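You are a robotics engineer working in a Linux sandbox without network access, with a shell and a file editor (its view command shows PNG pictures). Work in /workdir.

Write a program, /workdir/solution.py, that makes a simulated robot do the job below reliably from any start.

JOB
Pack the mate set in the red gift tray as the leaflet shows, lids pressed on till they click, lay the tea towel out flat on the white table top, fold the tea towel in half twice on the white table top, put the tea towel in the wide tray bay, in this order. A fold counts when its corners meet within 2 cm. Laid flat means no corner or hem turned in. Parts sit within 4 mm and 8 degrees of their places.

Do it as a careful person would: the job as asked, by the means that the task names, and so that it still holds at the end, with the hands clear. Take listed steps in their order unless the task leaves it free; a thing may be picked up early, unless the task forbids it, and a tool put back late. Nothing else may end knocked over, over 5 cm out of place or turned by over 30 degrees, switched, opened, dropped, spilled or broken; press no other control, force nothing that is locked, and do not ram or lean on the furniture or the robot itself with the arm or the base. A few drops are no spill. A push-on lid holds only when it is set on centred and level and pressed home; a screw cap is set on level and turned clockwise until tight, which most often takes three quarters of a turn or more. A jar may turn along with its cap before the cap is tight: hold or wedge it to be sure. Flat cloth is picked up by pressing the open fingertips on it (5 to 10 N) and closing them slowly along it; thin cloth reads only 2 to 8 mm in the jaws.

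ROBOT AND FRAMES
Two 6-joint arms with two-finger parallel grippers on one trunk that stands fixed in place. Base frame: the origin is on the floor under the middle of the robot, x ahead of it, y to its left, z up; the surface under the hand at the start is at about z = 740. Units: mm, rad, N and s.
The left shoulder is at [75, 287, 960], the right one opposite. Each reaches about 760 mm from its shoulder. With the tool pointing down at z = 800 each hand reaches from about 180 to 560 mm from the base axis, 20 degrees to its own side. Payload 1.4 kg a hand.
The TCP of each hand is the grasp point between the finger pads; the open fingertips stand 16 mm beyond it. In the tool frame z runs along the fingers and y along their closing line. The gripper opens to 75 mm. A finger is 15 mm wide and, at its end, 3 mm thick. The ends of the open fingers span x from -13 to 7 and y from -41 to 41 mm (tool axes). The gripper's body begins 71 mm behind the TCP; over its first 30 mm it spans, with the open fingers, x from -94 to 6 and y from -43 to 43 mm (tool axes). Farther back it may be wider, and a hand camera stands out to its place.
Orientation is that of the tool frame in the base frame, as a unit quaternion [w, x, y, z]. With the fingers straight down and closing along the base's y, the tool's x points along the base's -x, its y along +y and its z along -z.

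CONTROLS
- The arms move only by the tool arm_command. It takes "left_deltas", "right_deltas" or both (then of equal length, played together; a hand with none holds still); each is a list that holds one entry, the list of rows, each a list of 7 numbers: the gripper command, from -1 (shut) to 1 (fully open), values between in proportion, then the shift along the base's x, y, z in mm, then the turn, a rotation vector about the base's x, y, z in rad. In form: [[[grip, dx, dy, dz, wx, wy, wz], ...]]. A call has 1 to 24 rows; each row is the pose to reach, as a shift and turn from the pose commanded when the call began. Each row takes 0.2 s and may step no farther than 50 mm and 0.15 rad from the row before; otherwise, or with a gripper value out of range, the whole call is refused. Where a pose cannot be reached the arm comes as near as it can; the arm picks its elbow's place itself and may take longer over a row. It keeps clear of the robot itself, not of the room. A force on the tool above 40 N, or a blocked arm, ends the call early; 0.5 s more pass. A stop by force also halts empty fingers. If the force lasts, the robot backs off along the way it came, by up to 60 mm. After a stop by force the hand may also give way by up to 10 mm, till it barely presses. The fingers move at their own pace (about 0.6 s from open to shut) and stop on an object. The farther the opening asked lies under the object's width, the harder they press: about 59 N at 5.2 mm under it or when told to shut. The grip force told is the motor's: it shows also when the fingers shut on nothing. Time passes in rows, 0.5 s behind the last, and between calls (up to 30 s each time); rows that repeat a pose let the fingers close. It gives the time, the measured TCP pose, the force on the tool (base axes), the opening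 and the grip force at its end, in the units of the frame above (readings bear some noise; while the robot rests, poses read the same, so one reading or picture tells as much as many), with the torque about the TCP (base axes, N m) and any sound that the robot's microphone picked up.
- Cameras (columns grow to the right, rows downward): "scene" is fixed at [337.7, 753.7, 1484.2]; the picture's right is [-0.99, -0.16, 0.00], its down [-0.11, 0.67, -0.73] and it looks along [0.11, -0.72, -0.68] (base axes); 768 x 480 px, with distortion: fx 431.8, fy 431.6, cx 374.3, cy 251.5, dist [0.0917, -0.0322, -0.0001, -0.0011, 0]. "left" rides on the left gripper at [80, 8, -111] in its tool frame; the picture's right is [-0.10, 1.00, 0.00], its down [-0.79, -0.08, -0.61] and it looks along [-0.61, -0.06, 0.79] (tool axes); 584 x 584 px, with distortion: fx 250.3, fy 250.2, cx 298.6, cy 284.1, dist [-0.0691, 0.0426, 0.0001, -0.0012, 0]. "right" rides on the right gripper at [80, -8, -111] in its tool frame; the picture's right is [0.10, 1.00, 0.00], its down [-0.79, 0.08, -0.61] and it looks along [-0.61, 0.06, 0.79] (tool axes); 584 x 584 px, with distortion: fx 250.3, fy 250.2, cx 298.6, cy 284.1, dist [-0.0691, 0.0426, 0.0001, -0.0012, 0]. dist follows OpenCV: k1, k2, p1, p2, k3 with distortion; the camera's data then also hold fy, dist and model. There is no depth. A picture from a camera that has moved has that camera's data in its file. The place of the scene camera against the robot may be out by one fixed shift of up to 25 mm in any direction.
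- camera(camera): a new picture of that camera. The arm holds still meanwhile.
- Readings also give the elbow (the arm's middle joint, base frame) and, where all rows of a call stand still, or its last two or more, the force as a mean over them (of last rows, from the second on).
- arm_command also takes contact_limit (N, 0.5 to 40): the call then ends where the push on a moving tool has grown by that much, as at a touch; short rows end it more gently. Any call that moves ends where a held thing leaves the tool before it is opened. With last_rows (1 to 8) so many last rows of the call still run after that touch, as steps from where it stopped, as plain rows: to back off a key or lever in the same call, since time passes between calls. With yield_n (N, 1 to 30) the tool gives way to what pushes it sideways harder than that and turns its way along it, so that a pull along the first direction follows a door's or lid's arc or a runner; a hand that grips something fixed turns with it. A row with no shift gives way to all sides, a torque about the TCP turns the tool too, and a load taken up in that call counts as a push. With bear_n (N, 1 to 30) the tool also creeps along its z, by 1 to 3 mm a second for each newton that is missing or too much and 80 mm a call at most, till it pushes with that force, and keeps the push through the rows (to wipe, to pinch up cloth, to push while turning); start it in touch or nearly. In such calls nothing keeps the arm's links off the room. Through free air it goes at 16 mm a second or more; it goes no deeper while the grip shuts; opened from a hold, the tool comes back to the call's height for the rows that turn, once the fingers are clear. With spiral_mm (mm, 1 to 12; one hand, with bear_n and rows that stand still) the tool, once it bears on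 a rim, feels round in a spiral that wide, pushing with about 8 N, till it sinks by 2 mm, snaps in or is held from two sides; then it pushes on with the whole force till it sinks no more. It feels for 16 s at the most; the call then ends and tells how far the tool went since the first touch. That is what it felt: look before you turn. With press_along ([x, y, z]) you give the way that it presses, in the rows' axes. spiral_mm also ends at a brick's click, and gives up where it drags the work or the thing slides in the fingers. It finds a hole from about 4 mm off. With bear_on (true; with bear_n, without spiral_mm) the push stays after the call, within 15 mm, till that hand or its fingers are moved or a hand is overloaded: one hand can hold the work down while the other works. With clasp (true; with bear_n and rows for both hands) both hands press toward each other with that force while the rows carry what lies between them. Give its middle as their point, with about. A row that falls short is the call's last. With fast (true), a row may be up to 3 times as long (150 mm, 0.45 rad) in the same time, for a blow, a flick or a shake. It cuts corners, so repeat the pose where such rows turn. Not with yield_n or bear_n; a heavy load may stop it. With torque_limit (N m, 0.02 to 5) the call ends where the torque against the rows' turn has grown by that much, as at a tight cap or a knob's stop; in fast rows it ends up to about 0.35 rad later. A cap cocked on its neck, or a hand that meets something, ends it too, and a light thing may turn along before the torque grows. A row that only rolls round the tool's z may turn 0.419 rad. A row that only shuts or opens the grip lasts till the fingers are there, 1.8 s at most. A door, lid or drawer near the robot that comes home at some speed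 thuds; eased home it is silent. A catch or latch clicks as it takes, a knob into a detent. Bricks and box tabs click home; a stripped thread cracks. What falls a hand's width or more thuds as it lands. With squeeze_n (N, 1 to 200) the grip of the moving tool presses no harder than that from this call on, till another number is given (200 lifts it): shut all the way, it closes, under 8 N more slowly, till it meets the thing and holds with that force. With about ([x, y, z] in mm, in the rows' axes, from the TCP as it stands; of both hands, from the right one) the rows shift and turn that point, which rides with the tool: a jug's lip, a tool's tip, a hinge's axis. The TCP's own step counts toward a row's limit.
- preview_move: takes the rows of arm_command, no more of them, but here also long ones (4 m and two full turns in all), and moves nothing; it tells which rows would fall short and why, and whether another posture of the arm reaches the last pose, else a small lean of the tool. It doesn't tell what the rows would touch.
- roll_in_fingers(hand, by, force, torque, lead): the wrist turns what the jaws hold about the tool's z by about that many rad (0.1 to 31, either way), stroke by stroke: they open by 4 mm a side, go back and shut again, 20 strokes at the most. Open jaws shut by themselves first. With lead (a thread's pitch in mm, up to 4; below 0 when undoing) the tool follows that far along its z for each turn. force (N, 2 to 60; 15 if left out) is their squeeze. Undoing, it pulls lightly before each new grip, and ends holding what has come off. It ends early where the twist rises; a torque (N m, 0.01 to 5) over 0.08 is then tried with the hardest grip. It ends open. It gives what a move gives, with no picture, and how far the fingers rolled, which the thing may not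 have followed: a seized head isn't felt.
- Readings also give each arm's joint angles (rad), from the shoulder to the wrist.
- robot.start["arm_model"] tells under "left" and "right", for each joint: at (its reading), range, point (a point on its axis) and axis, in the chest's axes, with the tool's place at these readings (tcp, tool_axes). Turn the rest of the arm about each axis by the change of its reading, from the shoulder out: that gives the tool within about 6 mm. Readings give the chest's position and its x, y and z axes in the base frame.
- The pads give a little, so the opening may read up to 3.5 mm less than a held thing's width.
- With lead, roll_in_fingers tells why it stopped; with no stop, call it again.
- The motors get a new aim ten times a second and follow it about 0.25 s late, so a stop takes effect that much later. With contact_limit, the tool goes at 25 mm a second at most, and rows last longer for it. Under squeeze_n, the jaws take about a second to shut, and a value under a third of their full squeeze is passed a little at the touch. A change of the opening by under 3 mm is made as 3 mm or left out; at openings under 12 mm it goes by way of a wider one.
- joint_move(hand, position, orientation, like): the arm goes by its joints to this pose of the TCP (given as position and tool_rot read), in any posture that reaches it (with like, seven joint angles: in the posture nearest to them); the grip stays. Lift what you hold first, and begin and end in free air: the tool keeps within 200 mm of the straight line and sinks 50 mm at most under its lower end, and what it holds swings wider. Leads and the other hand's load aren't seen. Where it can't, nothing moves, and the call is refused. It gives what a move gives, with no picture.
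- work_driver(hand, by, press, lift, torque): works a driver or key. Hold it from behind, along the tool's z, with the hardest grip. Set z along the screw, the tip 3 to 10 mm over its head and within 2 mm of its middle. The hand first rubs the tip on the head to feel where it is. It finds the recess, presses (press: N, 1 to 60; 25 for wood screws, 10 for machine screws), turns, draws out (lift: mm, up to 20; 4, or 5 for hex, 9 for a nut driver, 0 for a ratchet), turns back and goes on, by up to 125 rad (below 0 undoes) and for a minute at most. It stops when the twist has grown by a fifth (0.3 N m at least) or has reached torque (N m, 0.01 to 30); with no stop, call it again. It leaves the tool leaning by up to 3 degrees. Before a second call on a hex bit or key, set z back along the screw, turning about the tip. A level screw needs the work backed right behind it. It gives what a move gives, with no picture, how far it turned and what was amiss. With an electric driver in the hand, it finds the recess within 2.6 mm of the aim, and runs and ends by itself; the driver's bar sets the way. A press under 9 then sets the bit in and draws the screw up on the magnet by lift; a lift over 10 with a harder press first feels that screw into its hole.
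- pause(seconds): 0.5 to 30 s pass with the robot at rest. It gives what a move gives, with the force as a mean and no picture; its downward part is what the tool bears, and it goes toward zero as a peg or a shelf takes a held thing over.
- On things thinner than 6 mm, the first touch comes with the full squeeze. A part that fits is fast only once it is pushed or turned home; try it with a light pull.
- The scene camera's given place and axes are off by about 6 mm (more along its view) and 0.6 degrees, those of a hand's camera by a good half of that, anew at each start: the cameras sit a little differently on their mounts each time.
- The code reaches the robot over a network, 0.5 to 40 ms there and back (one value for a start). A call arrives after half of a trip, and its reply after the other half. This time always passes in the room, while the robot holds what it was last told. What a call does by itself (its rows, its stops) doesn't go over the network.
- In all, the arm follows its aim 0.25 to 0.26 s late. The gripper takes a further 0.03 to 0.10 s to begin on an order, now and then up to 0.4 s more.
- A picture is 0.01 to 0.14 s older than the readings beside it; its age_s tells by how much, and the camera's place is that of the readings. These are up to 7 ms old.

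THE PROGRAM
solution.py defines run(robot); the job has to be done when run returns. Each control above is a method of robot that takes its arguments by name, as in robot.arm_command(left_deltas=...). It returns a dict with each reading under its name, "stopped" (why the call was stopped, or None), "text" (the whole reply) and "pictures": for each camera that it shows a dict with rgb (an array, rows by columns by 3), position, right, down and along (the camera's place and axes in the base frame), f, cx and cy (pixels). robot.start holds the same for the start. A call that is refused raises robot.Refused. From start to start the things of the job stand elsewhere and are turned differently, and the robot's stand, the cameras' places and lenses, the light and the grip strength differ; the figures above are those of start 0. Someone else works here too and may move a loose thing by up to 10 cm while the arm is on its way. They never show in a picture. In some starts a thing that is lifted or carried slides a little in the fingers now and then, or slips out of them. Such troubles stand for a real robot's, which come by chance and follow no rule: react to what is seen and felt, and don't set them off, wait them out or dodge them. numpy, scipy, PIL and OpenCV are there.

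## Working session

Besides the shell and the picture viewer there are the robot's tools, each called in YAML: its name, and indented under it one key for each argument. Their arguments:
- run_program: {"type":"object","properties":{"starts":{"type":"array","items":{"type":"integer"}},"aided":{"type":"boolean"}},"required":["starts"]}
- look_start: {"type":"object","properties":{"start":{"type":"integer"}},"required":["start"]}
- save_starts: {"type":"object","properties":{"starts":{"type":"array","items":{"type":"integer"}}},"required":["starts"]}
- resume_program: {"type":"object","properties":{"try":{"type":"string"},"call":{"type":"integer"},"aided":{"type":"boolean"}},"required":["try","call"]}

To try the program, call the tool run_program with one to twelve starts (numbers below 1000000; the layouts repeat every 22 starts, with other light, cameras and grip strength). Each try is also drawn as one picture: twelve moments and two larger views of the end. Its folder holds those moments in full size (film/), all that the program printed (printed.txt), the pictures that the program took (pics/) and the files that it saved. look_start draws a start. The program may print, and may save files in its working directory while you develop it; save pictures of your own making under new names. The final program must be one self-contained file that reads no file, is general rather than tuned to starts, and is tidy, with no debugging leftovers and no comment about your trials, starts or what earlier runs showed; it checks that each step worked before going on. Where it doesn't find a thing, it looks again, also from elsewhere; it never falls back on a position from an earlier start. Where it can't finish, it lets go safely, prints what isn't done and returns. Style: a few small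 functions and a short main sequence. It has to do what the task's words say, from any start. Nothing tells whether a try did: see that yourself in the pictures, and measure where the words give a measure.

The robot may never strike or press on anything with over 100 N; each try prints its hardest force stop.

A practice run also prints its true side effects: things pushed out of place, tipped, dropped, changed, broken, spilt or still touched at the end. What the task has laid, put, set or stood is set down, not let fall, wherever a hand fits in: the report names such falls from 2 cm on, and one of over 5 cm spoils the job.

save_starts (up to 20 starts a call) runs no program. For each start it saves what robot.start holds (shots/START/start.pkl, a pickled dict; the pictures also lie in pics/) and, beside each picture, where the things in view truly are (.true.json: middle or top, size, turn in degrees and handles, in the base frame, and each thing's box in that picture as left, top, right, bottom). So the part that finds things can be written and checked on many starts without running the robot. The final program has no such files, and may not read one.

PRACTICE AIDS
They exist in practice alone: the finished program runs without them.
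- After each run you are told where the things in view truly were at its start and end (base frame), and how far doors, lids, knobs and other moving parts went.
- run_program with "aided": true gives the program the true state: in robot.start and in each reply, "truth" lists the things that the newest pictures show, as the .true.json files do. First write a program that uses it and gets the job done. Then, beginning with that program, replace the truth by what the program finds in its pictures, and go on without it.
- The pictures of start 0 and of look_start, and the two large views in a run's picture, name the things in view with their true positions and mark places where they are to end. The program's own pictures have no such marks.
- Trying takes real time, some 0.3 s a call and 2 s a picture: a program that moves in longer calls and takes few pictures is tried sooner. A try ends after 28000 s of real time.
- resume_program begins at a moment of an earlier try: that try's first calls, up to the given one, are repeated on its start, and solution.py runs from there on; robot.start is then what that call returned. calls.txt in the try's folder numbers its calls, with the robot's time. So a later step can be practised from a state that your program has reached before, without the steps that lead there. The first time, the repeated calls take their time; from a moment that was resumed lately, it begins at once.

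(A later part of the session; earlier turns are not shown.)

run_program:
  starts: [0,1,2,3,4,5,6,7,8,10,11,12]
  aided: true

```text
start 0: the program ran to its end; ended at 374 s after 221 calls; force stops 0; side effects: none; picture: runs/036_start0/film.png
truly, at the start (base frame, mm): green yerba tin middle [650.0, -295.0, 789.0], turned -90.0 degrees; pink sugar tin middle [650.0, -375.0, 789.0], turned -90.0 degrees; orange coffee tin middle [650.0, -215.0, 789.0], turned -90.0 degrees; wooden mate cup middle [675.0, -500.0, 785.0], turned 43.0 degrees; steel drinking straw middle [567.0, -509.0, 770.0], turned -90.0 degrees; green tin lid middle [568.0, -215.0, 754.0], turned -90.0 degrees; pink tin lid middle [568.0, -295.0, 754.0], turned -90.0 degrees; orange tin lid middle [568.0, -375.0, 754.0], turned -90.0 degrees; tea towel middle [382.0, 142.0, 766.0], its own corners [[357.0, 121.0, 741.0], [512.0, 183.0, 741.0], [450.0, 93.0, 749.0], [258.0, 61.0, 741.0]], 17% lying open; white table top top [570.0, -90.0, 740.0], turned -90.0 degrees; wide tray bay top [360.0, -301.0, 745.0], turned -90.0 degrees; red gift tray middle [360.0, -390.0, 757.0], turned -90.0 degrees; mate set board middle [610.0, -390.0, 758.0], turned -90.0 degrees
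truly, at the end (base frame, mm): green yerba tin middle [650.0, -295.0, 789.0], turned -90.0 degrees; pink sugar tin middle [650.0, -375.0, 789.0], turned -90.0 degrees; orange coffee tin middle [650.0, -215.0, 789.0], turned -90.0 degrees; wooden mate cup middle [675.0, -500.0, 785.0], turned 43.0 degrees; steel drinking straw middle [567.0, -509.0, 770.0], turned -90.0 degrees; green tin lid middle [568.0, -215.0, 754.0], turned -90.0 degrees; pink tin lid middle [568.0, -295.0, 754.0], turned -90.0 degrees; orange tin lid middle [568.0, -375.0, 754.0], turned -90.0 degrees; tea towel middle [387.0, 168.0, 742.0], its own corners [[568.0, 401.0, 741.0], [549.0, -71.0, 752.0], [201.0, -58.0, 741.0], [298.0, 379.0, 742.0]], 94% lying open; white table top top [570.0, -90.0, 740.0], turned -90.0 degrees; wide tray bay top [360.0, -301.0, 745.0], turned -90.0 degrees; red gift tray middle [360.0, -390.0, 757.0], turned -90.0 degrees; mate set board middle [610.0, -390.0, 758.0], turned -90.0 degrees
spread(b)
  File "solution.py", line 1038, in spread
    raise Trouble("the towel does not lie flat")
<run_path>.Trouble: the towel does not lie flat

start 1: the program ran to its end; ended at 344 s after 201 calls; force stops 0; side effects: none; picture: runs/036_start1/film.png
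truly, at the start (base frame, mm): green yerba tin middle [655.0, -244.0, 787.0], turned -5.0 degrees; pink sugar tin middle [600.0, -325.0, 789.0], turned -90.0 degrees; orange coffee tin middle [634.0, -424.0, 789.0], turned -105.0 degrees; wooden mate cup middle [594.0, -520.0, 785.0], turned 111.0 degrees; steel drinking straw middle [517.0, -459.0, 770.0], turned -90.0 degrees; green tin lid middle [518.0, -165.0, 754.0], turned -90.0 degrees; pink tin lid middle [518.0, -245.0, 754.0], turned -90.0 degrees; orange tin lid middle [518.0, -325.0, 754.0], turned -90.0 degrees; tea towel middle [335.0, 210.0, 766.0], its own corners [[324.0, 186.0, 741.0], [463.0, 234.0, 741.0], [404.0, 150.0, 759.0], [213.0, 160.0, 741.0]], 16% lying open; white table top top [520.0, -40.0, 740.0], turned -90.0 degrees; wide tray bay top [310.0, -251.0, 745.0], turned -90.0 degrees; red gift tray middle [310.0, -340.0, 757.0], turned -90.0 degrees; mate set board middle [560.0, -340.0, 758.0], turned -90.0 degrees
truly, at the end (base frame, mm): green yerba tin middle [655.0, -244.0, 787.0], turned -5.0 degrees; pink sugar tin middle [600.0, -325.0, 789.0], turned -90.0 degrees; orange coffee tin middle [634.0, -424.0, 789.0], turned -105.0 degrees; wooden mate cup middle [594.0, -520.0, 785.0], turned 111.0 degrees; steel drinking straw middle [517.0, -459.0, 770.0], turned -90.0 degrees; green tin lid middle [518.0, -165.0, 754.0], turned -90.0 degrees; pink tin lid middle [518.0, -245.0, 754.0], turned -90.0 degrees; orange tin lid middle [518.0, -325.0, 754.0], turned -90.0 degrees; tea towel middle [469.0, 148.0, 744.0], its own corners [[585.0, 415.0, 741.0], [517.0, -15.0, 741.0], [401.0, -115.0, 741.0], [258.0, 332.0, 743.0]], 80% lying open; white table top top [520.0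, -40.0, 740.0], turned -90.0 degrees; wide tray bay top [310.0, -251.0, 745.0], turned -90.0 degrees; red gift tray middle [310.0, -340.0, 757.0], turned -90.0 degrees; mate set board middle [560.0, -340.0, 758.0], turned -90.0 degrees
spread(b)
  File "solution.py", line 1038, in spread
    raise Trouble("the towel does not lie flat")
<run_path>.Trouble: the towel does not lie flat

start 2: the program ran to its end; ended at 346 s after 211 calls; force stops 0; side effects: none; picture: runs/036_start2/film.png
truly, at the start (base frame, mm): green yerba tin middle [600.0, -245.0, 789.0], turned -90.0 degrees; pink sugar tin middle [617.0, -336.0, 789.0], turned -146.0 degrees; orange coffee tin middle [602.0, -134.0, 789.0], turned 124.0 degrees; wooden mate cup middle [633.0, -499.0, 785.0], turned -156.0 degrees; steel drinking straw middle [518.0, -459.0, 770.0], turned -90.0 degrees; green tin lid middle [518.0, -165.0, 754.0], turned -90.0 degrees; pink tin lid middle [518.0, -245.0, 754.0], turned -90.0 degrees; orange tin lid middle [518.0, -325.0, 754.0], turned -90.0 degrees; tea towel middle [377.0, 155.0, 764.0], its own corners [[360.0, 144.0, 741.0], [520.0, 132.0, 741.0], [421.0, 77.0, 741.0], [236.0, 141.0, 741.0]], 18% lying open; white table top top [520.0, -40.0, 740.0], turned -90.0 degrees; wide tray bay top [310.0, -251.0, 745.0], turned -90.0 degrees; red gift tray middle [310.0, -340.0, 757.0], turned -90.0 degrees; mate set board middle [560.0, -340.0, 758.0], turned -90.0 degrees; mate set leaflet middle [736.0, 167.0, 873.0], turned -82.0 degrees
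truly, at the end (base frame, mm): green yerba tin middle [600.0, -245.0, 789.0], turned -90.0 degrees; pink sugar tin middle [617.0, -336.0, 789.0], turned -146.0 degrees; orange coffee tin middle [602.0, -134.0, 789.0], turned 124.0 degrees; wooden mate cup middle [633.0, -499.0, 785.0], turned -156.0 degrees; steel drinking straw middle [518.0, -459.0, 770.0], turned -90.0 degrees; green tin lid middle [518.0, -165.0, 754.0], turned -90.0 degrees; pink tin lid middle [518.0, -245.0, 754.0], turned -90.0 degrees; orange tin lid middle [518.0, -325.0, 754.0], turned -90.0 degrees; tea towel middle [345.0, -252.0, 752.0], its own corners [[236.0, -303.0, 752.0], [219.0, -278.0, 746.0], [240.0, -351.0, 746.0], [238.0, -337.0, 755.0]], 28% lying open; white table top top [520.0, -40.0, 740.0], turned -90.0 degrees; wide tray bay top [310.0, -251.0, 745.0], turned -90.0 degrees; red gift tray middle [310.0, -340.0, 757.0], turned -90.0 degrees; mate set board middle [560.0, -340.0, 758.0], turned -90.0 degrees

start 3: the program ran to its end; ended at 314 s after 184 calls; force stops 0; side effects: none; picture: runs/036_start3/film.png
truly, at the start (base frame, mm): green yerba tin middle [656.0, -364.0, 787.0], turned 65.0 degrees; pink sugar tin middle [577.0, -576.0, 789.0], turned 74.0 degrees; orange coffee tin middle [618.0, -161.0, 787.0], turned 132.0 degrees; wooden mate cup middle [600.0, -465.0, 785.0], turned -90.0 degrees; steel drinking straw middle [517.0, -510.0, 770.0], turned -90.0 degrees; green tin lid middle [518.0, -215.0, 754.0], turned -90.0 degrees; pink tin lid middle [518.0, -295.0, 754.0], turned -90.0 degrees; orange tin lid middle [518.0, -375.0, 754.0], turned -90.0 degrees; tea towel middle [360.0, 95.0, 769.0], its own corners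 [[335.0, 73.0, 741.0], [496.0, 90.0, 741.0], [413.0, 27.0, 782.0], [222.0, 47.0, 741.0]], 17% lying open; white table top top [520.0, -90.0, 740.0], turned -90.0 degrees; wide tray bay top [310.0, -301.0, 745.0], turned -90.0 degrees; red gift tray middle [310.0, -390.0, 757.0], turned -90.0 degrees; mate set board middle [560.0, -390.0, 758.0], turned -90.0 degrees
truly, at the end (base frame, mm): green yerba tin middle [656.0, -364.0, 787.0], turned 65.0 degrees; pink sugar tin middle [577.0, -576.0, 789.0], turned 74.0 degrees; orange coffee tin middle [618.0, -161.0, 787.0], turned 132.0 degrees; wooden mate cup middle [600.0, -465.0, 785.0], turned -90.0 degrees; steel drinking straw middle [517.0, -510.0, 770.0], turned -90.0 degrees; green tin lid middle [518.0, -215.0, 754.0], turned -90.0 degrees; pink tin lid middle [518.0, -295.0, 754.0], turned -90.0 degrees; orange tin lid middle [518.0, -375.0, 754.0], turned -90.0 degrees; tea towel middle [442.0, 186.0, 745.0], its own corners [[604.0, 367.0, 741.0], [565.0, -70.0, 745.0], [279.0, -3.0, 741.0], [422.0, 399.0, 741.0]], 82% lying open; white table top top [520.0, -90.0, 740.0], turned -90.0 degrees; wide tray bay top [310.0, -301.0, 745.0], turned -90.0 degrees; red gift tray middle [310.0, -390.0, 757.0], turned -90.0 degrees; mate set board middle [560.0, -390.0, 758.0], turned -90.0 degrees
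spread(b)
  File "solution.py", line 1038, in spread
    raise Trouble("the towel does not lie flat")
<run_path>.Trouble: the towel does not lie flat

start 4: the program ran to its end; ended at 364 s after 208 calls; force stops 0; side effects: none; picture: runs/036_start4/film.png
truly, at the start (base frame, mm): green yerba tin middle [592.0, -232.0, 789.0], turned -16.0 degrees; pink sugar tin middle [566.0, -465.0, 789.0], turned 86.0 degrees; orange coffee tin middle [628.0, -91.0, 789.0], turned 49.0 degrees; wooden mate cup middle [636.0, -323.0, 785.0], turned -68.0 degrees; steel drinking straw middle [515.0, -420.0, 770.0], turned -90.0 degrees; green tin lid middle [516.0, -125.0, 754.0], turned -90.0 degrees; pink tin lid middle [516.0, -205.0, 754.0], turned -90.0 degrees; orange tin lid middle [516.0, -285.0, 754.0], turned -90.0 degrees; tea towel middle [365.0, 202.0, 764.0], its own corners [[334.0, 200.0, 741.0], [498.0, 203.0, 741.0], [412.0, 131.0, 741.0], [206.0, 194.0, 741.0]], 19% lying open; white table top top [520.0, 10.0, 740.0], turned -90.0 degrees; wide tray bay top [310.0, -201.0, 745.0], turned -90.0 degrees; red gift tray middle [310.0, -290.0, 757.0], turned -90.0 degrees; mate set board middle [558.0, -300.0, 758.0], turned -90.0 degrees; mate set leaflet middle [697.0, 200.0, 873.0], turned -76.0 degrees
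truly, at the end (base frame, mm): green yerba tin middle [592.0, -232.0, 789.0], turned -16.0 degrees; pink sugar tin middle [566.0, -465.0, 789.0], turned 86.0 degrees; orange coffee tin middle [628.0, -91.0, 789.0], turned 49.0 degrees; wooden mate cup middle [636.0, -323.0, 785.0], turned -68.0 degrees; steel drinking straw middle [515.0, -420.0, 770.0], turned -90.0 degrees; green tin lid middle [516.0, -125.0, 754.0], turned -90.0 degrees; pink tin lid middle [516.0, -205.0, 754.0], turned -90.0 degrees; orange tin lid middle [516.0, -285.0, 754.0], turned -90.0 degrees; tea towel middle [347.0, -186.0, 754.0], its own corners [[219.0, -246.0, 746.0], [221.0, -225.0, 746.0], [250.0, -277.0, 746.0], [230.0, -267.0, 747.0]], 26% lying open; white table top top [520.0, 10.0, 740.0], turned -90.0 degrees; wide tray bay top [310.0, -201.0, 745.0], turned -90.0 degrees; red gift tray middle [310.0, -290.0, 757.0], turned -90.0 degrees; mate set board middle [558.0, -300.0, 758.0], turned -90.0 degrees

start 5: the program ran to its end; ended at 424 s after 249 calls; force stops 0; side effects: none; picture: runs/036_start5/film.png
truly, at the start (base frame, mm): green yerba tin middle [632.0, -253.0, 789.0], turned -157.0 degrees; pink sugar tin middle [595.0, -361.0, 789.0], turned -1.0 degrees; orange coffee tin middle [600.0, -169.0, 789.0], turned -90.0 degrees; wooden mate cup middle [570.0, -456.0, 785.0], turned -109.0 degrees; steel drinking straw middle [516.0, -464.0, 770.0], turned -90.0 degrees; green tin lid middle [518.0, -169.0, 754.0], turned -90.0 degrees; pink tin lid middle [517.0, -249.0, 754.0], turned -90.0 degrees; orange tin lid middle [517.0, -329.0, 754.0], turned -90.0 degrees; tea towel middle [332.0, 164.0, 763.0], its own corners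 [[307.0, 150.0, 741.0], [471.0, 162.0, 741.0], [387.0, 92.0, 770.0], [204.0, 137.0, 741.0]], 18% lying open; white table top top [520.0, -40.0, 740.0], turned -90.0 degrees; wide tray bay top [310.0, -251.0, 745.0], turned -90.0 degrees; red gift tray middle [310.0, -340.0, 757.0], turned -90.0 degrees; mate set board middle [559.0, -344.0, 758.0], turned -90.0 degrees
truly, at the end (base frame, mm): green yerba tin middle [632.0, -253.0, 789.0], turned -157.0 degrees; pink sugar tin middle [595.0, -361.0, 789.0], turned -1.0 degrees; orange coffee tin middle [600.0, -169.0, 789.0], turned -90.0 degrees; wooden mate cup middle [570.0, -456.0, 785.0], turned -109.0 degrees; steel drinking straw middle [516.0, -464.0, 770.0], turned -90.0 degrees; green tin lid middle [518.0, -169.0, 754.0], turned -90.0 degrees; pink tin lid middle [517.0, -249.0, 754.0], turned -90.0 degrees; orange tin lid middle [517.0, -329.0, 754.0], turned -90.0 degrees; tea towel middle [395.0, 143.0, 744.0], its own corners [[575.0, 371.0, 741.0], [556.0, -6.0, 741.0], [230.0, -89.0, 745.0], [299.0, 330.0, 741.0]], 85% lying open; white table top top [520.0, -40.0, 740.0], turned -90.0 degrees; wide tray bay top [310.0, -251.0, 745.0], turned -90.0 degrees; red gift tray middle [310.0, -340.0, 757.0], turned -90.0 degrees; mate set board middle [559.0, -344.0, 758.0], turned -90.0 degrees
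spread(b)
  File "solution.py", line 1038, in spread
    raise Trouble("the towel does not lie flat")
<run_path>.Trouble: the towel does not lie flat

start 6: the program ran to its end; ended at 366 s after 209 calls; force stops 0; side effects: none; picture: runs/036_start6/film.png
truly, at the start (base frame, mm): green yerba tin middle [600.0, -245.0, 789.0], turned -90.0 degrees; pink sugar tin middle [632.0, -364.0, 789.0], turned 147.0 degrees; orange coffee tin middle [600.0, -165.0, 789.0], turned -90.0 degrees; wooden mate cup middle [637.0, -480.0, 785.0], turned -118.0 degrees; steel drinking straw middle [518.0, -459.0, 770.0], turned -90.0 degrees; green tin lid middle [518.0, -165.0, 754.0], turned -90.0 degrees; pink tin lid middle [518.0, -245.0, 754.0], turned -90.0 degrees; orange tin lid middle [518.0, -325.0, 754.0], turned -90.0 degrees; tea towel middle [408.0, 182.0, 765.0], its own corners [[392.0, 166.0, 741.0], [545.0, 198.0, 741.0], [468.0, 118.0, 756.0], [273.0, 133.0, 741.0]], 18% lying open; white table top top [520.0, -40.0, 740.0], turned -90.0 degrees; wide tray bay top [310.0, -251.0, 745.0], turned -90.0 degrees; red gift tray middle [310.0, -340.0, 757.0], turned -90.0 degrees; mate set board middle [560.0, -340.0, 758.0], turned -90.0 degrees
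truly, at the end (base frame, mm): green yerba tin middle [600.0, -245.0, 789.0], turned -90.0 degrees; pink sugar tin middle [632.0, -364.0, 789.0], turned 147.0 degrees; orange coffee tin middle [600.0, -165.0, 789.0], turned -90.0 degrees; wooden mate cup middle [637.0, -480.0, 785.0], turned -118.0 degrees; steel drinking straw middle [518.0, -459.0, 770.0], turned -90.0 degrees; green tin lid middle [518.0, -165.0, 754.0], turned -90.0 degrees; pink tin lid middle [518.0, -245.0, 754.0], turned -90.0 degrees; orange tin lid middle [518.0, -325.0, 754.0], turned -90.0 degrees; tea towel middle [455.0, 150.0, 744.0], its own corners [[571.0, 404.0, 741.0], [597.0, -50.0, 743.0], [326.0, -100.0, 741.0], [279.0, 364.0, 744.0]], 81% lying open; white table top top [520.0, -40.0, 740.0], turned -90.0 degrees; wide tray bay top [310.0, -251.0, 745.0], turned -90.0 degrees; red gift tray middle [310.0, -340.0, 757.0], turned -90.0 degrees; mate set board middle [560.0, -340.0, 758.0], turned -90.0 degrees
spread(b)
  File "solution.py", line 1038, in spread
    raise Trouble("the towel does not lie flat")
<run_path>.Trouble: the towel does not lie flat

start 7: the program ran to its end; ended at 467 s after 271 calls; force stops 0; side effects: none; picture: runs/036_start7/film.png
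truly, at the start (base frame, mm): green yerba tin middle [653.0, -193.0, 787.0], turned 25.0 degrees; pink sugar tin middle [600.0, -275.0, 789.0], turned -90.0 degrees; orange coffee tin middle [618.0, -63.0, 787.0], turned 147.0 degrees; wooden mate cup middle [575.0, -405.0, 785.0], turned 17.0 degrees; steel drinking straw middle [517.0, -410.0, 770.0], turned -90.0 degrees; green tin lid middle [518.0, -115.0, 754.0], turned -90.0 degrees; pink tin lid middle [518.0, -195.0, 754.0], turned -90.0 degrees; orange tin lid middle [518.0, -275.0, 754.0], turned -90.0 degrees; tea towel middle [388.0, 191.0, 763.0], its own corners [[368.0, 174.0, 741.0], [525.0, 175.0, 741.0], [434.0, 114.0, 749.0], [222.0, 211.0, 742.0]], 19% lying open; white table top top [520.0, 10.0, 740.0], turned -90.0 degrees; wide tray bay top [310.0, -201.0, 745.0], turned -90.0 degrees; red gift tray middle [310.0, -290.0, 757.0], turned -90.0 degrees; mate set board middle [560.0, -290.0, 758.0], turned -90.0 degrees
truly, at the end (base frame, mm): green yerba tin middle [653.0, -193.0, 787.0], turned 25.0 degrees; pink sugar tin middle [600.0, -275.0, 789.0], turned -90.0 degrees; orange coffee tin middle [618.0, -63.0, 787.0], turned 147.0 degrees; wooden mate cup middle [575.0, -405.0, 785.0], turned 17.0 degrees; steel drinking straw middle [517.0, -410.0, 770.0], turned -90.0 degrees; green tin lid middle [518.0, -115.0, 754.0], turned -90.0 degrees; pink tin lid middle [518.0, -195.0, 754.0], turned -90.0 degrees; orange tin lid middle [518.0, -275.0, 754.0], turned -90.0 degrees; tea towel middle [313.0, -176.0, 765.0], its own corners [[223.0, -132.0, 749.0], [270.0, -136.0, 746.0], [284.0, -246.0, 746.0], [243.0, -211.0, 751.0]], 20% lying open; white table top top [520.0, 10.0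, 740.0], turned -90.0 degrees; wide tray bay top [310.0, -201.0, 745.0], turned -90.0 degrees; red gift tray middle [310.0, -290.0, 757.0], turned -90.0 degrees; mate set board middle [560.0, -290.0, 758.0], turned -90.0 degrees

start 8: the program ran to its end; ended at 436 s after 266 calls; force stops 0; side effects: mate towel is still touched; picture: runs/036_start8/film.png
truly, at the start (base frame, mm): green yerba tin middle [600.0, -295.0, 789.0], turned -90.0 degrees; pink sugar tin middle [652.0, -375.0, 787.0], turned 88.0 degrees; orange coffee tin middle [633.0, -177.0, 789.0], turned 21.0 degrees; wooden mate cup middle [585.0, -514.0, 785.0], turned 179.0 degrees; steel drinking straw middle [517.0, -509.0, 770.0], turned -90.0 degrees; green tin lid middle [511.0, -178.0, 754.0], turned 0.0 degrees; pink tin lid middle [518.0, -295.0, 754.0], turned -90.0 degrees; orange tin lid middle [518.0, -375.0, 754.0], turned -90.0 degrees; tea towel middle [377.0, 111.0, 766.0], its own corners [[368.0, 85.0, 741.0], [513.0, 118.0, 741.0], [435.0, 43.0, 762.0], [239.0, 62.0, 741.0]], 17% lying open; white table top top [520.0, -90.0, 740.0], turned -90.0 degrees; wide tray bay top [310.0, -301.0, 745.0], turned -90.0 degrees; red gift tray middle [310.0, -390.0, 757.0], turned -90.0 degrees; mate set board middle [560.0, -390.0, 758.0], turned -90.0 degrees
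truly, at the end (base frame, mm): wooden mate cup middle [585.0, -514.0, 785.0], turned 179.0 degrees; green tin lid middle [511.0, -178.0, 754.0], turned 0.0 degrees; tea towel middle [391.0, 195.0, 742.0], its own corners [[558.0, 417.0, 741.0], [551.0, -52.0, 745.0], [198.0, -22.0, 741.0], [265.0, 424.0, 741.0]], 94% lying open; white table top top [520.0, -90.0, 740.0], turned -90.0 degrees; wide tray bay top [310.0, -301.0, 745.0], turned -90.0 degrees; red gift tray middle [310.0, -390.0, 757.0], turned -90.0 degrees; yellow t-shirt middle [783.0, 379.0, 772.0], its own corners (two of the hem, then the upper outer ends) [[704.0, 375.0, 741.0], [776.0, 383.0, 741.0], [832.0, 281.0, 741.0], [728.0, 456.0, 741.0]], the middle of its top edge [867.0, 357.0, 745.0], 21% lying open; mate set board middle [560.0, -390.0, 758.0], turned -90.0 degrees; mate set leaflet middle [788.0, -5.0, 873.0], turned -90.0 degrees
y", line 1123, in first_fold
    raise Trouble("the towel's middle could not be pinched")
<run_path>.Trouble: the towel's middle could not be pinched

start 10: the program ran to its end; ended at 301 s after 179 calls; force stops 0; side effects: none; picture: runs/036_start10/film.png
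truly, at the start (base frame, mm): green yerba tin middle [600.0, -295.0, 789.0], turned -90.0 degrees; pink sugar tin middle [632.0, -442.0, 789.0], turned 76.0 degrees; orange coffee tin middle [624.0, -193.0, 789.0], turned 11.0 degrees; wooden mate cup middle [653.0, -540.0, 783.0], turned -80.0 degrees; steel drinking straw middle [517.0, -509.0, 770.0], turned -90.0 degrees; green tin lid middle [518.0, -215.0, 754.0], turned -90.0 degrees; pink tin lid middle [518.0, -295.0, 754.0], turned -90.0 degrees; orange tin lid middle [518.0, -375.0, 754.0], turned -90.0 degrees; tea towel middle [400.0, 82.0, 764.0], its own corners [[393.0, 62.0, 741.0], [519.0, 151.0, 741.0], [489.0, 43.0, 741.0], [286.0, 1.0, 741.0]], 18% lying open; white table top top [520.0, -90.0, 740.0], turned -90.0 degrees; wide tray bay top [310.0, -301.0, 745.0], turned -90.0 degrees; red gift tray middle [310.0, -390.0, 757.0], turned -90.0 degrees; mate set leaflet middle [693.0, 92.0, 873.0], turned -104.0 degrees; mate set board middle [560.0, -390.0, 758.0], turned -90.0 degrees
truly, at the end (base frame, mm): green yerba tin middle [600.0, -295.0, 789.0], turned -90.0 degrees; pink sugar tin middle [632.0, -442.0, 789.0], turned 76.0 degrees; orange coffee tin middle [624.0, -193.0, 789.0], turned 11.0 degrees; wooden mate cup middle [653.0, -540.0, 783.0], turned -80.0 degrees; steel drinking straw middle [517.0, -509.0, 770.0], turned -90.0 degrees; green tin lid middle [518.0, -215.0, 754.0], turned -90.0 degrees; pink tin lid middle [518.0, -295.0, 754.0], turned -90.0 degrees; orange tin lid middle [518.0, -375.0, 754.0], turned -90.0 degrees; tea towel middle [415.0, 119.0, 747.0], its own corners [[563.0, 368.0, 741.0], [549.0, -52.0, 741.0], [375.0, 9.0, 741.0], [267.0, 305.0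, 744.0]], 74% lying open; white table top top [520.0, -90.0, 740.0], turned -90.0 degrees; wide tray bay top [310.0, -301.0, 745.0], turned -90.0 degrees; red gift tray middle [310.0, -390.0, 757.0], turned -90.0 degrees; mate set board middle [560.0, -390.0, 758.0], turned -90.0 degrees
spread(b)
  File "solution.py", line 1038, in spread
    raise Trouble("the towel does not lie flat")
<run_path>.Trouble: the towel does not lie flat

start 11: the program ran to its end; ended at 292 s after 184 calls; force stops 0; side effects: mate towel is still touched; picture: runs/036_start11/film.png
truly, at the start (base frame, mm): green yerba tin middle [595.0, -453.0, 789.0], turned -136.0 degrees; pink sugar tin middle [600.0, -275.0, 789.0], turned -90.0 degrees; orange coffee tin middle [618.0, -90.0, 789.0], turned 9.0 degrees; wooden mate cup middle [600.0, -365.0, 785.0], turned -90.0 degrees; steel drinking straw middle [517.0, -409.0, 770.0], turned -90.0 degrees; green tin lid middle [518.0, -115.0, 754.0], turned -90.0 degrees; pink tin lid middle [548.0, -199.0, 754.0], turned 1.0 degrees; orange tin lid middle [637.0, -188.0, 754.0], turned 23.0 degrees; tea towel middle [351.0, 199.0, 766.0], its own corners [[323.0, 185.0, 741.0], [486.0, 197.0, 741.0], [399.0, 121.0, 755.0], [180.0, 215.0, 741.0]], 19% lying open; white table top top [520.0, 10.0, 740.0], turned -90.0 degrees; wide tray bay top [310.0, -201.0, 745.0], turned -90.0 degrees; red gift tray middle [310.0, -290.0, 757.0], turned -90.0 degrees; mate set board middle [560.0, -290.0, 758.0], turned -90.0 degrees
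truly, at the end (base frame, mm): green yerba tin middle [595.0, -453.0, 789.0], turned -136.0 degrees; pink sugar tin middle [600.0, -275.0, 789.0], turned -90.0 degrees; orange coffee tin middle [618.0, -90.0, 789.0], turned 9.0 degrees; wooden mate cup middle [600.0, -365.0, 785.0], turned -90.0 degrees; steel drinking straw middle [517.0, -409.0, 770.0], turned -90.0 degrees; orange tin lid middle [637.0, -188.0, 754.0], turned 23.0 degrees; tea towel middle [394.0, 206.0, 743.0], its own corners [[256.0, 379.0, 742.0], [471.0, -32.0, 741.0], [328.0, -25.0, 741.0], [230.0, 398.0, 741.0]], 56% lying open; white table top top [520.0, 10.0, 740.0], turned -90.0 degrees; mate set leaflet middle [778.0, 85.0, 873.0], turned -93.0 degrees; yellow t-shirt middle [783.0, 479.0, 772.0], its own corners (two of the hem, then the upper outer ends) [[704.0, 475.0, 741.0], [776.0, 483.0, 741.0], [832.0, 381.0, 741.0], [728.0, 556.0, 741.0]], the middle of its top edge [867.0, 457.0, 745.0], 21% lying open
", line 1143, in second_fold
    raise Trouble("the strip's middle could not be pinched")
<run_path>.Trouble: the strip's middle could not be pinched

start 12: the program ran to its end; ended at 347 s after 208 calls; force stops 0; side effects: none; picture: runs/036_start12/film.png
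truly, at the start (base frame, mm): green yerba tin middle [600.0, -295.0, 789.0], turned -90.0 degrees; pink sugar tin middle [600.0, -375.0, 789.0], turned -90.0 degrees; orange coffee tin middle [600.0, -215.0, 789.0], turned -90.0 degrees; wooden mate cup middle [656.0, -498.0, 783.0], turned -96.0 degrees; steel drinking straw middle [518.0, -509.0, 770.0], turned -90.0 degrees; green tin lid middle [516.0, -168.0, 753.0], turned 18.0 degrees; pink tin lid middle [518.0, -295.0, 754.0], turned -90.0 degrees; orange tin lid middle [518.0, -375.0, 754.0], turned -90.0 degrees; tea towel middle [409.0, 132.0, 764.0], its own corners [[399.0, 112.0, 741.0], [532.0, 190.0, 741.0], [489.0, 76.0, 741.0], [299.0, 53.0, 741.0]], 18% lying open; white table top top [520.0, -90.0, 740.0], turned -90.0 degrees; wide tray bay top [310.0, -301.0, 745.0], turned -90.0 degrees; red gift tray middle [310.0, -390.0, 757.0], turned -90.0 degrees; mate set board middle [560.0, -390.0, 758.0], turned -90.0 degrees
truly, at the end (base frame, mm): green yerba tin middle [600.0, -295.0, 789.0], turned -90.0 degrees; pink sugar tin middle [600.0, -375.0, 789.0], turned -90.0 degrees; orange coffee tin middle [600.0, -215.0, 789.0], turned -90.0 degrees; wooden mate cup middle [656.0, -498.0, 783.0], turned -96.0 degrees; steel drinking straw middle [518.0, -509.0, 770.0], turned -90.0 degrees; green tin lid middle [516.0, -168.0, 753.0], turned 18.0 degrees; pink tin lid middle [518.0, -295.0, 754.0], turned -90.0 degrees; orange tin lid middle [518.0, -375.0, 754.0], turned -90.0 degrees; tea towel middle [396.0, 165.0, 742.0], its own corners [[576.0, 397.0, 741.0], [555.0, -77.0, 741.0], [217.0, -64.0, 741.0], [254.0, 399.0, 741.0]], 96% lying open; white table top top [520.0, -90.0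, 740.0], turned -90.0 degrees; wide tray bay top [310.0, -301.0, 745.0], turned -90.0 degrees; red gift tray middle [310.0, -390.0, 757.0], turned -90.0 degrees; mate set board middle [560.0, -390.0, 758.0], turned -90.0 degrees
spread(b)
  File "solution.py", line 1038, in spread
    raise Trouble("the towel does not lie flat")
<run_path>.Trouble: the towel does not lie flat
```

```bash
cd /workdir/dev; python3 top.py 5 036_start0 036_start1 036_start2 036_start3 036_start4 036_start5; cp ../v/a.png ../v/b.png; python3 top.py 5 036_start6 036_start7 036_start8 036_start10 036_start11 036_start12
```

```text
(no output)
```

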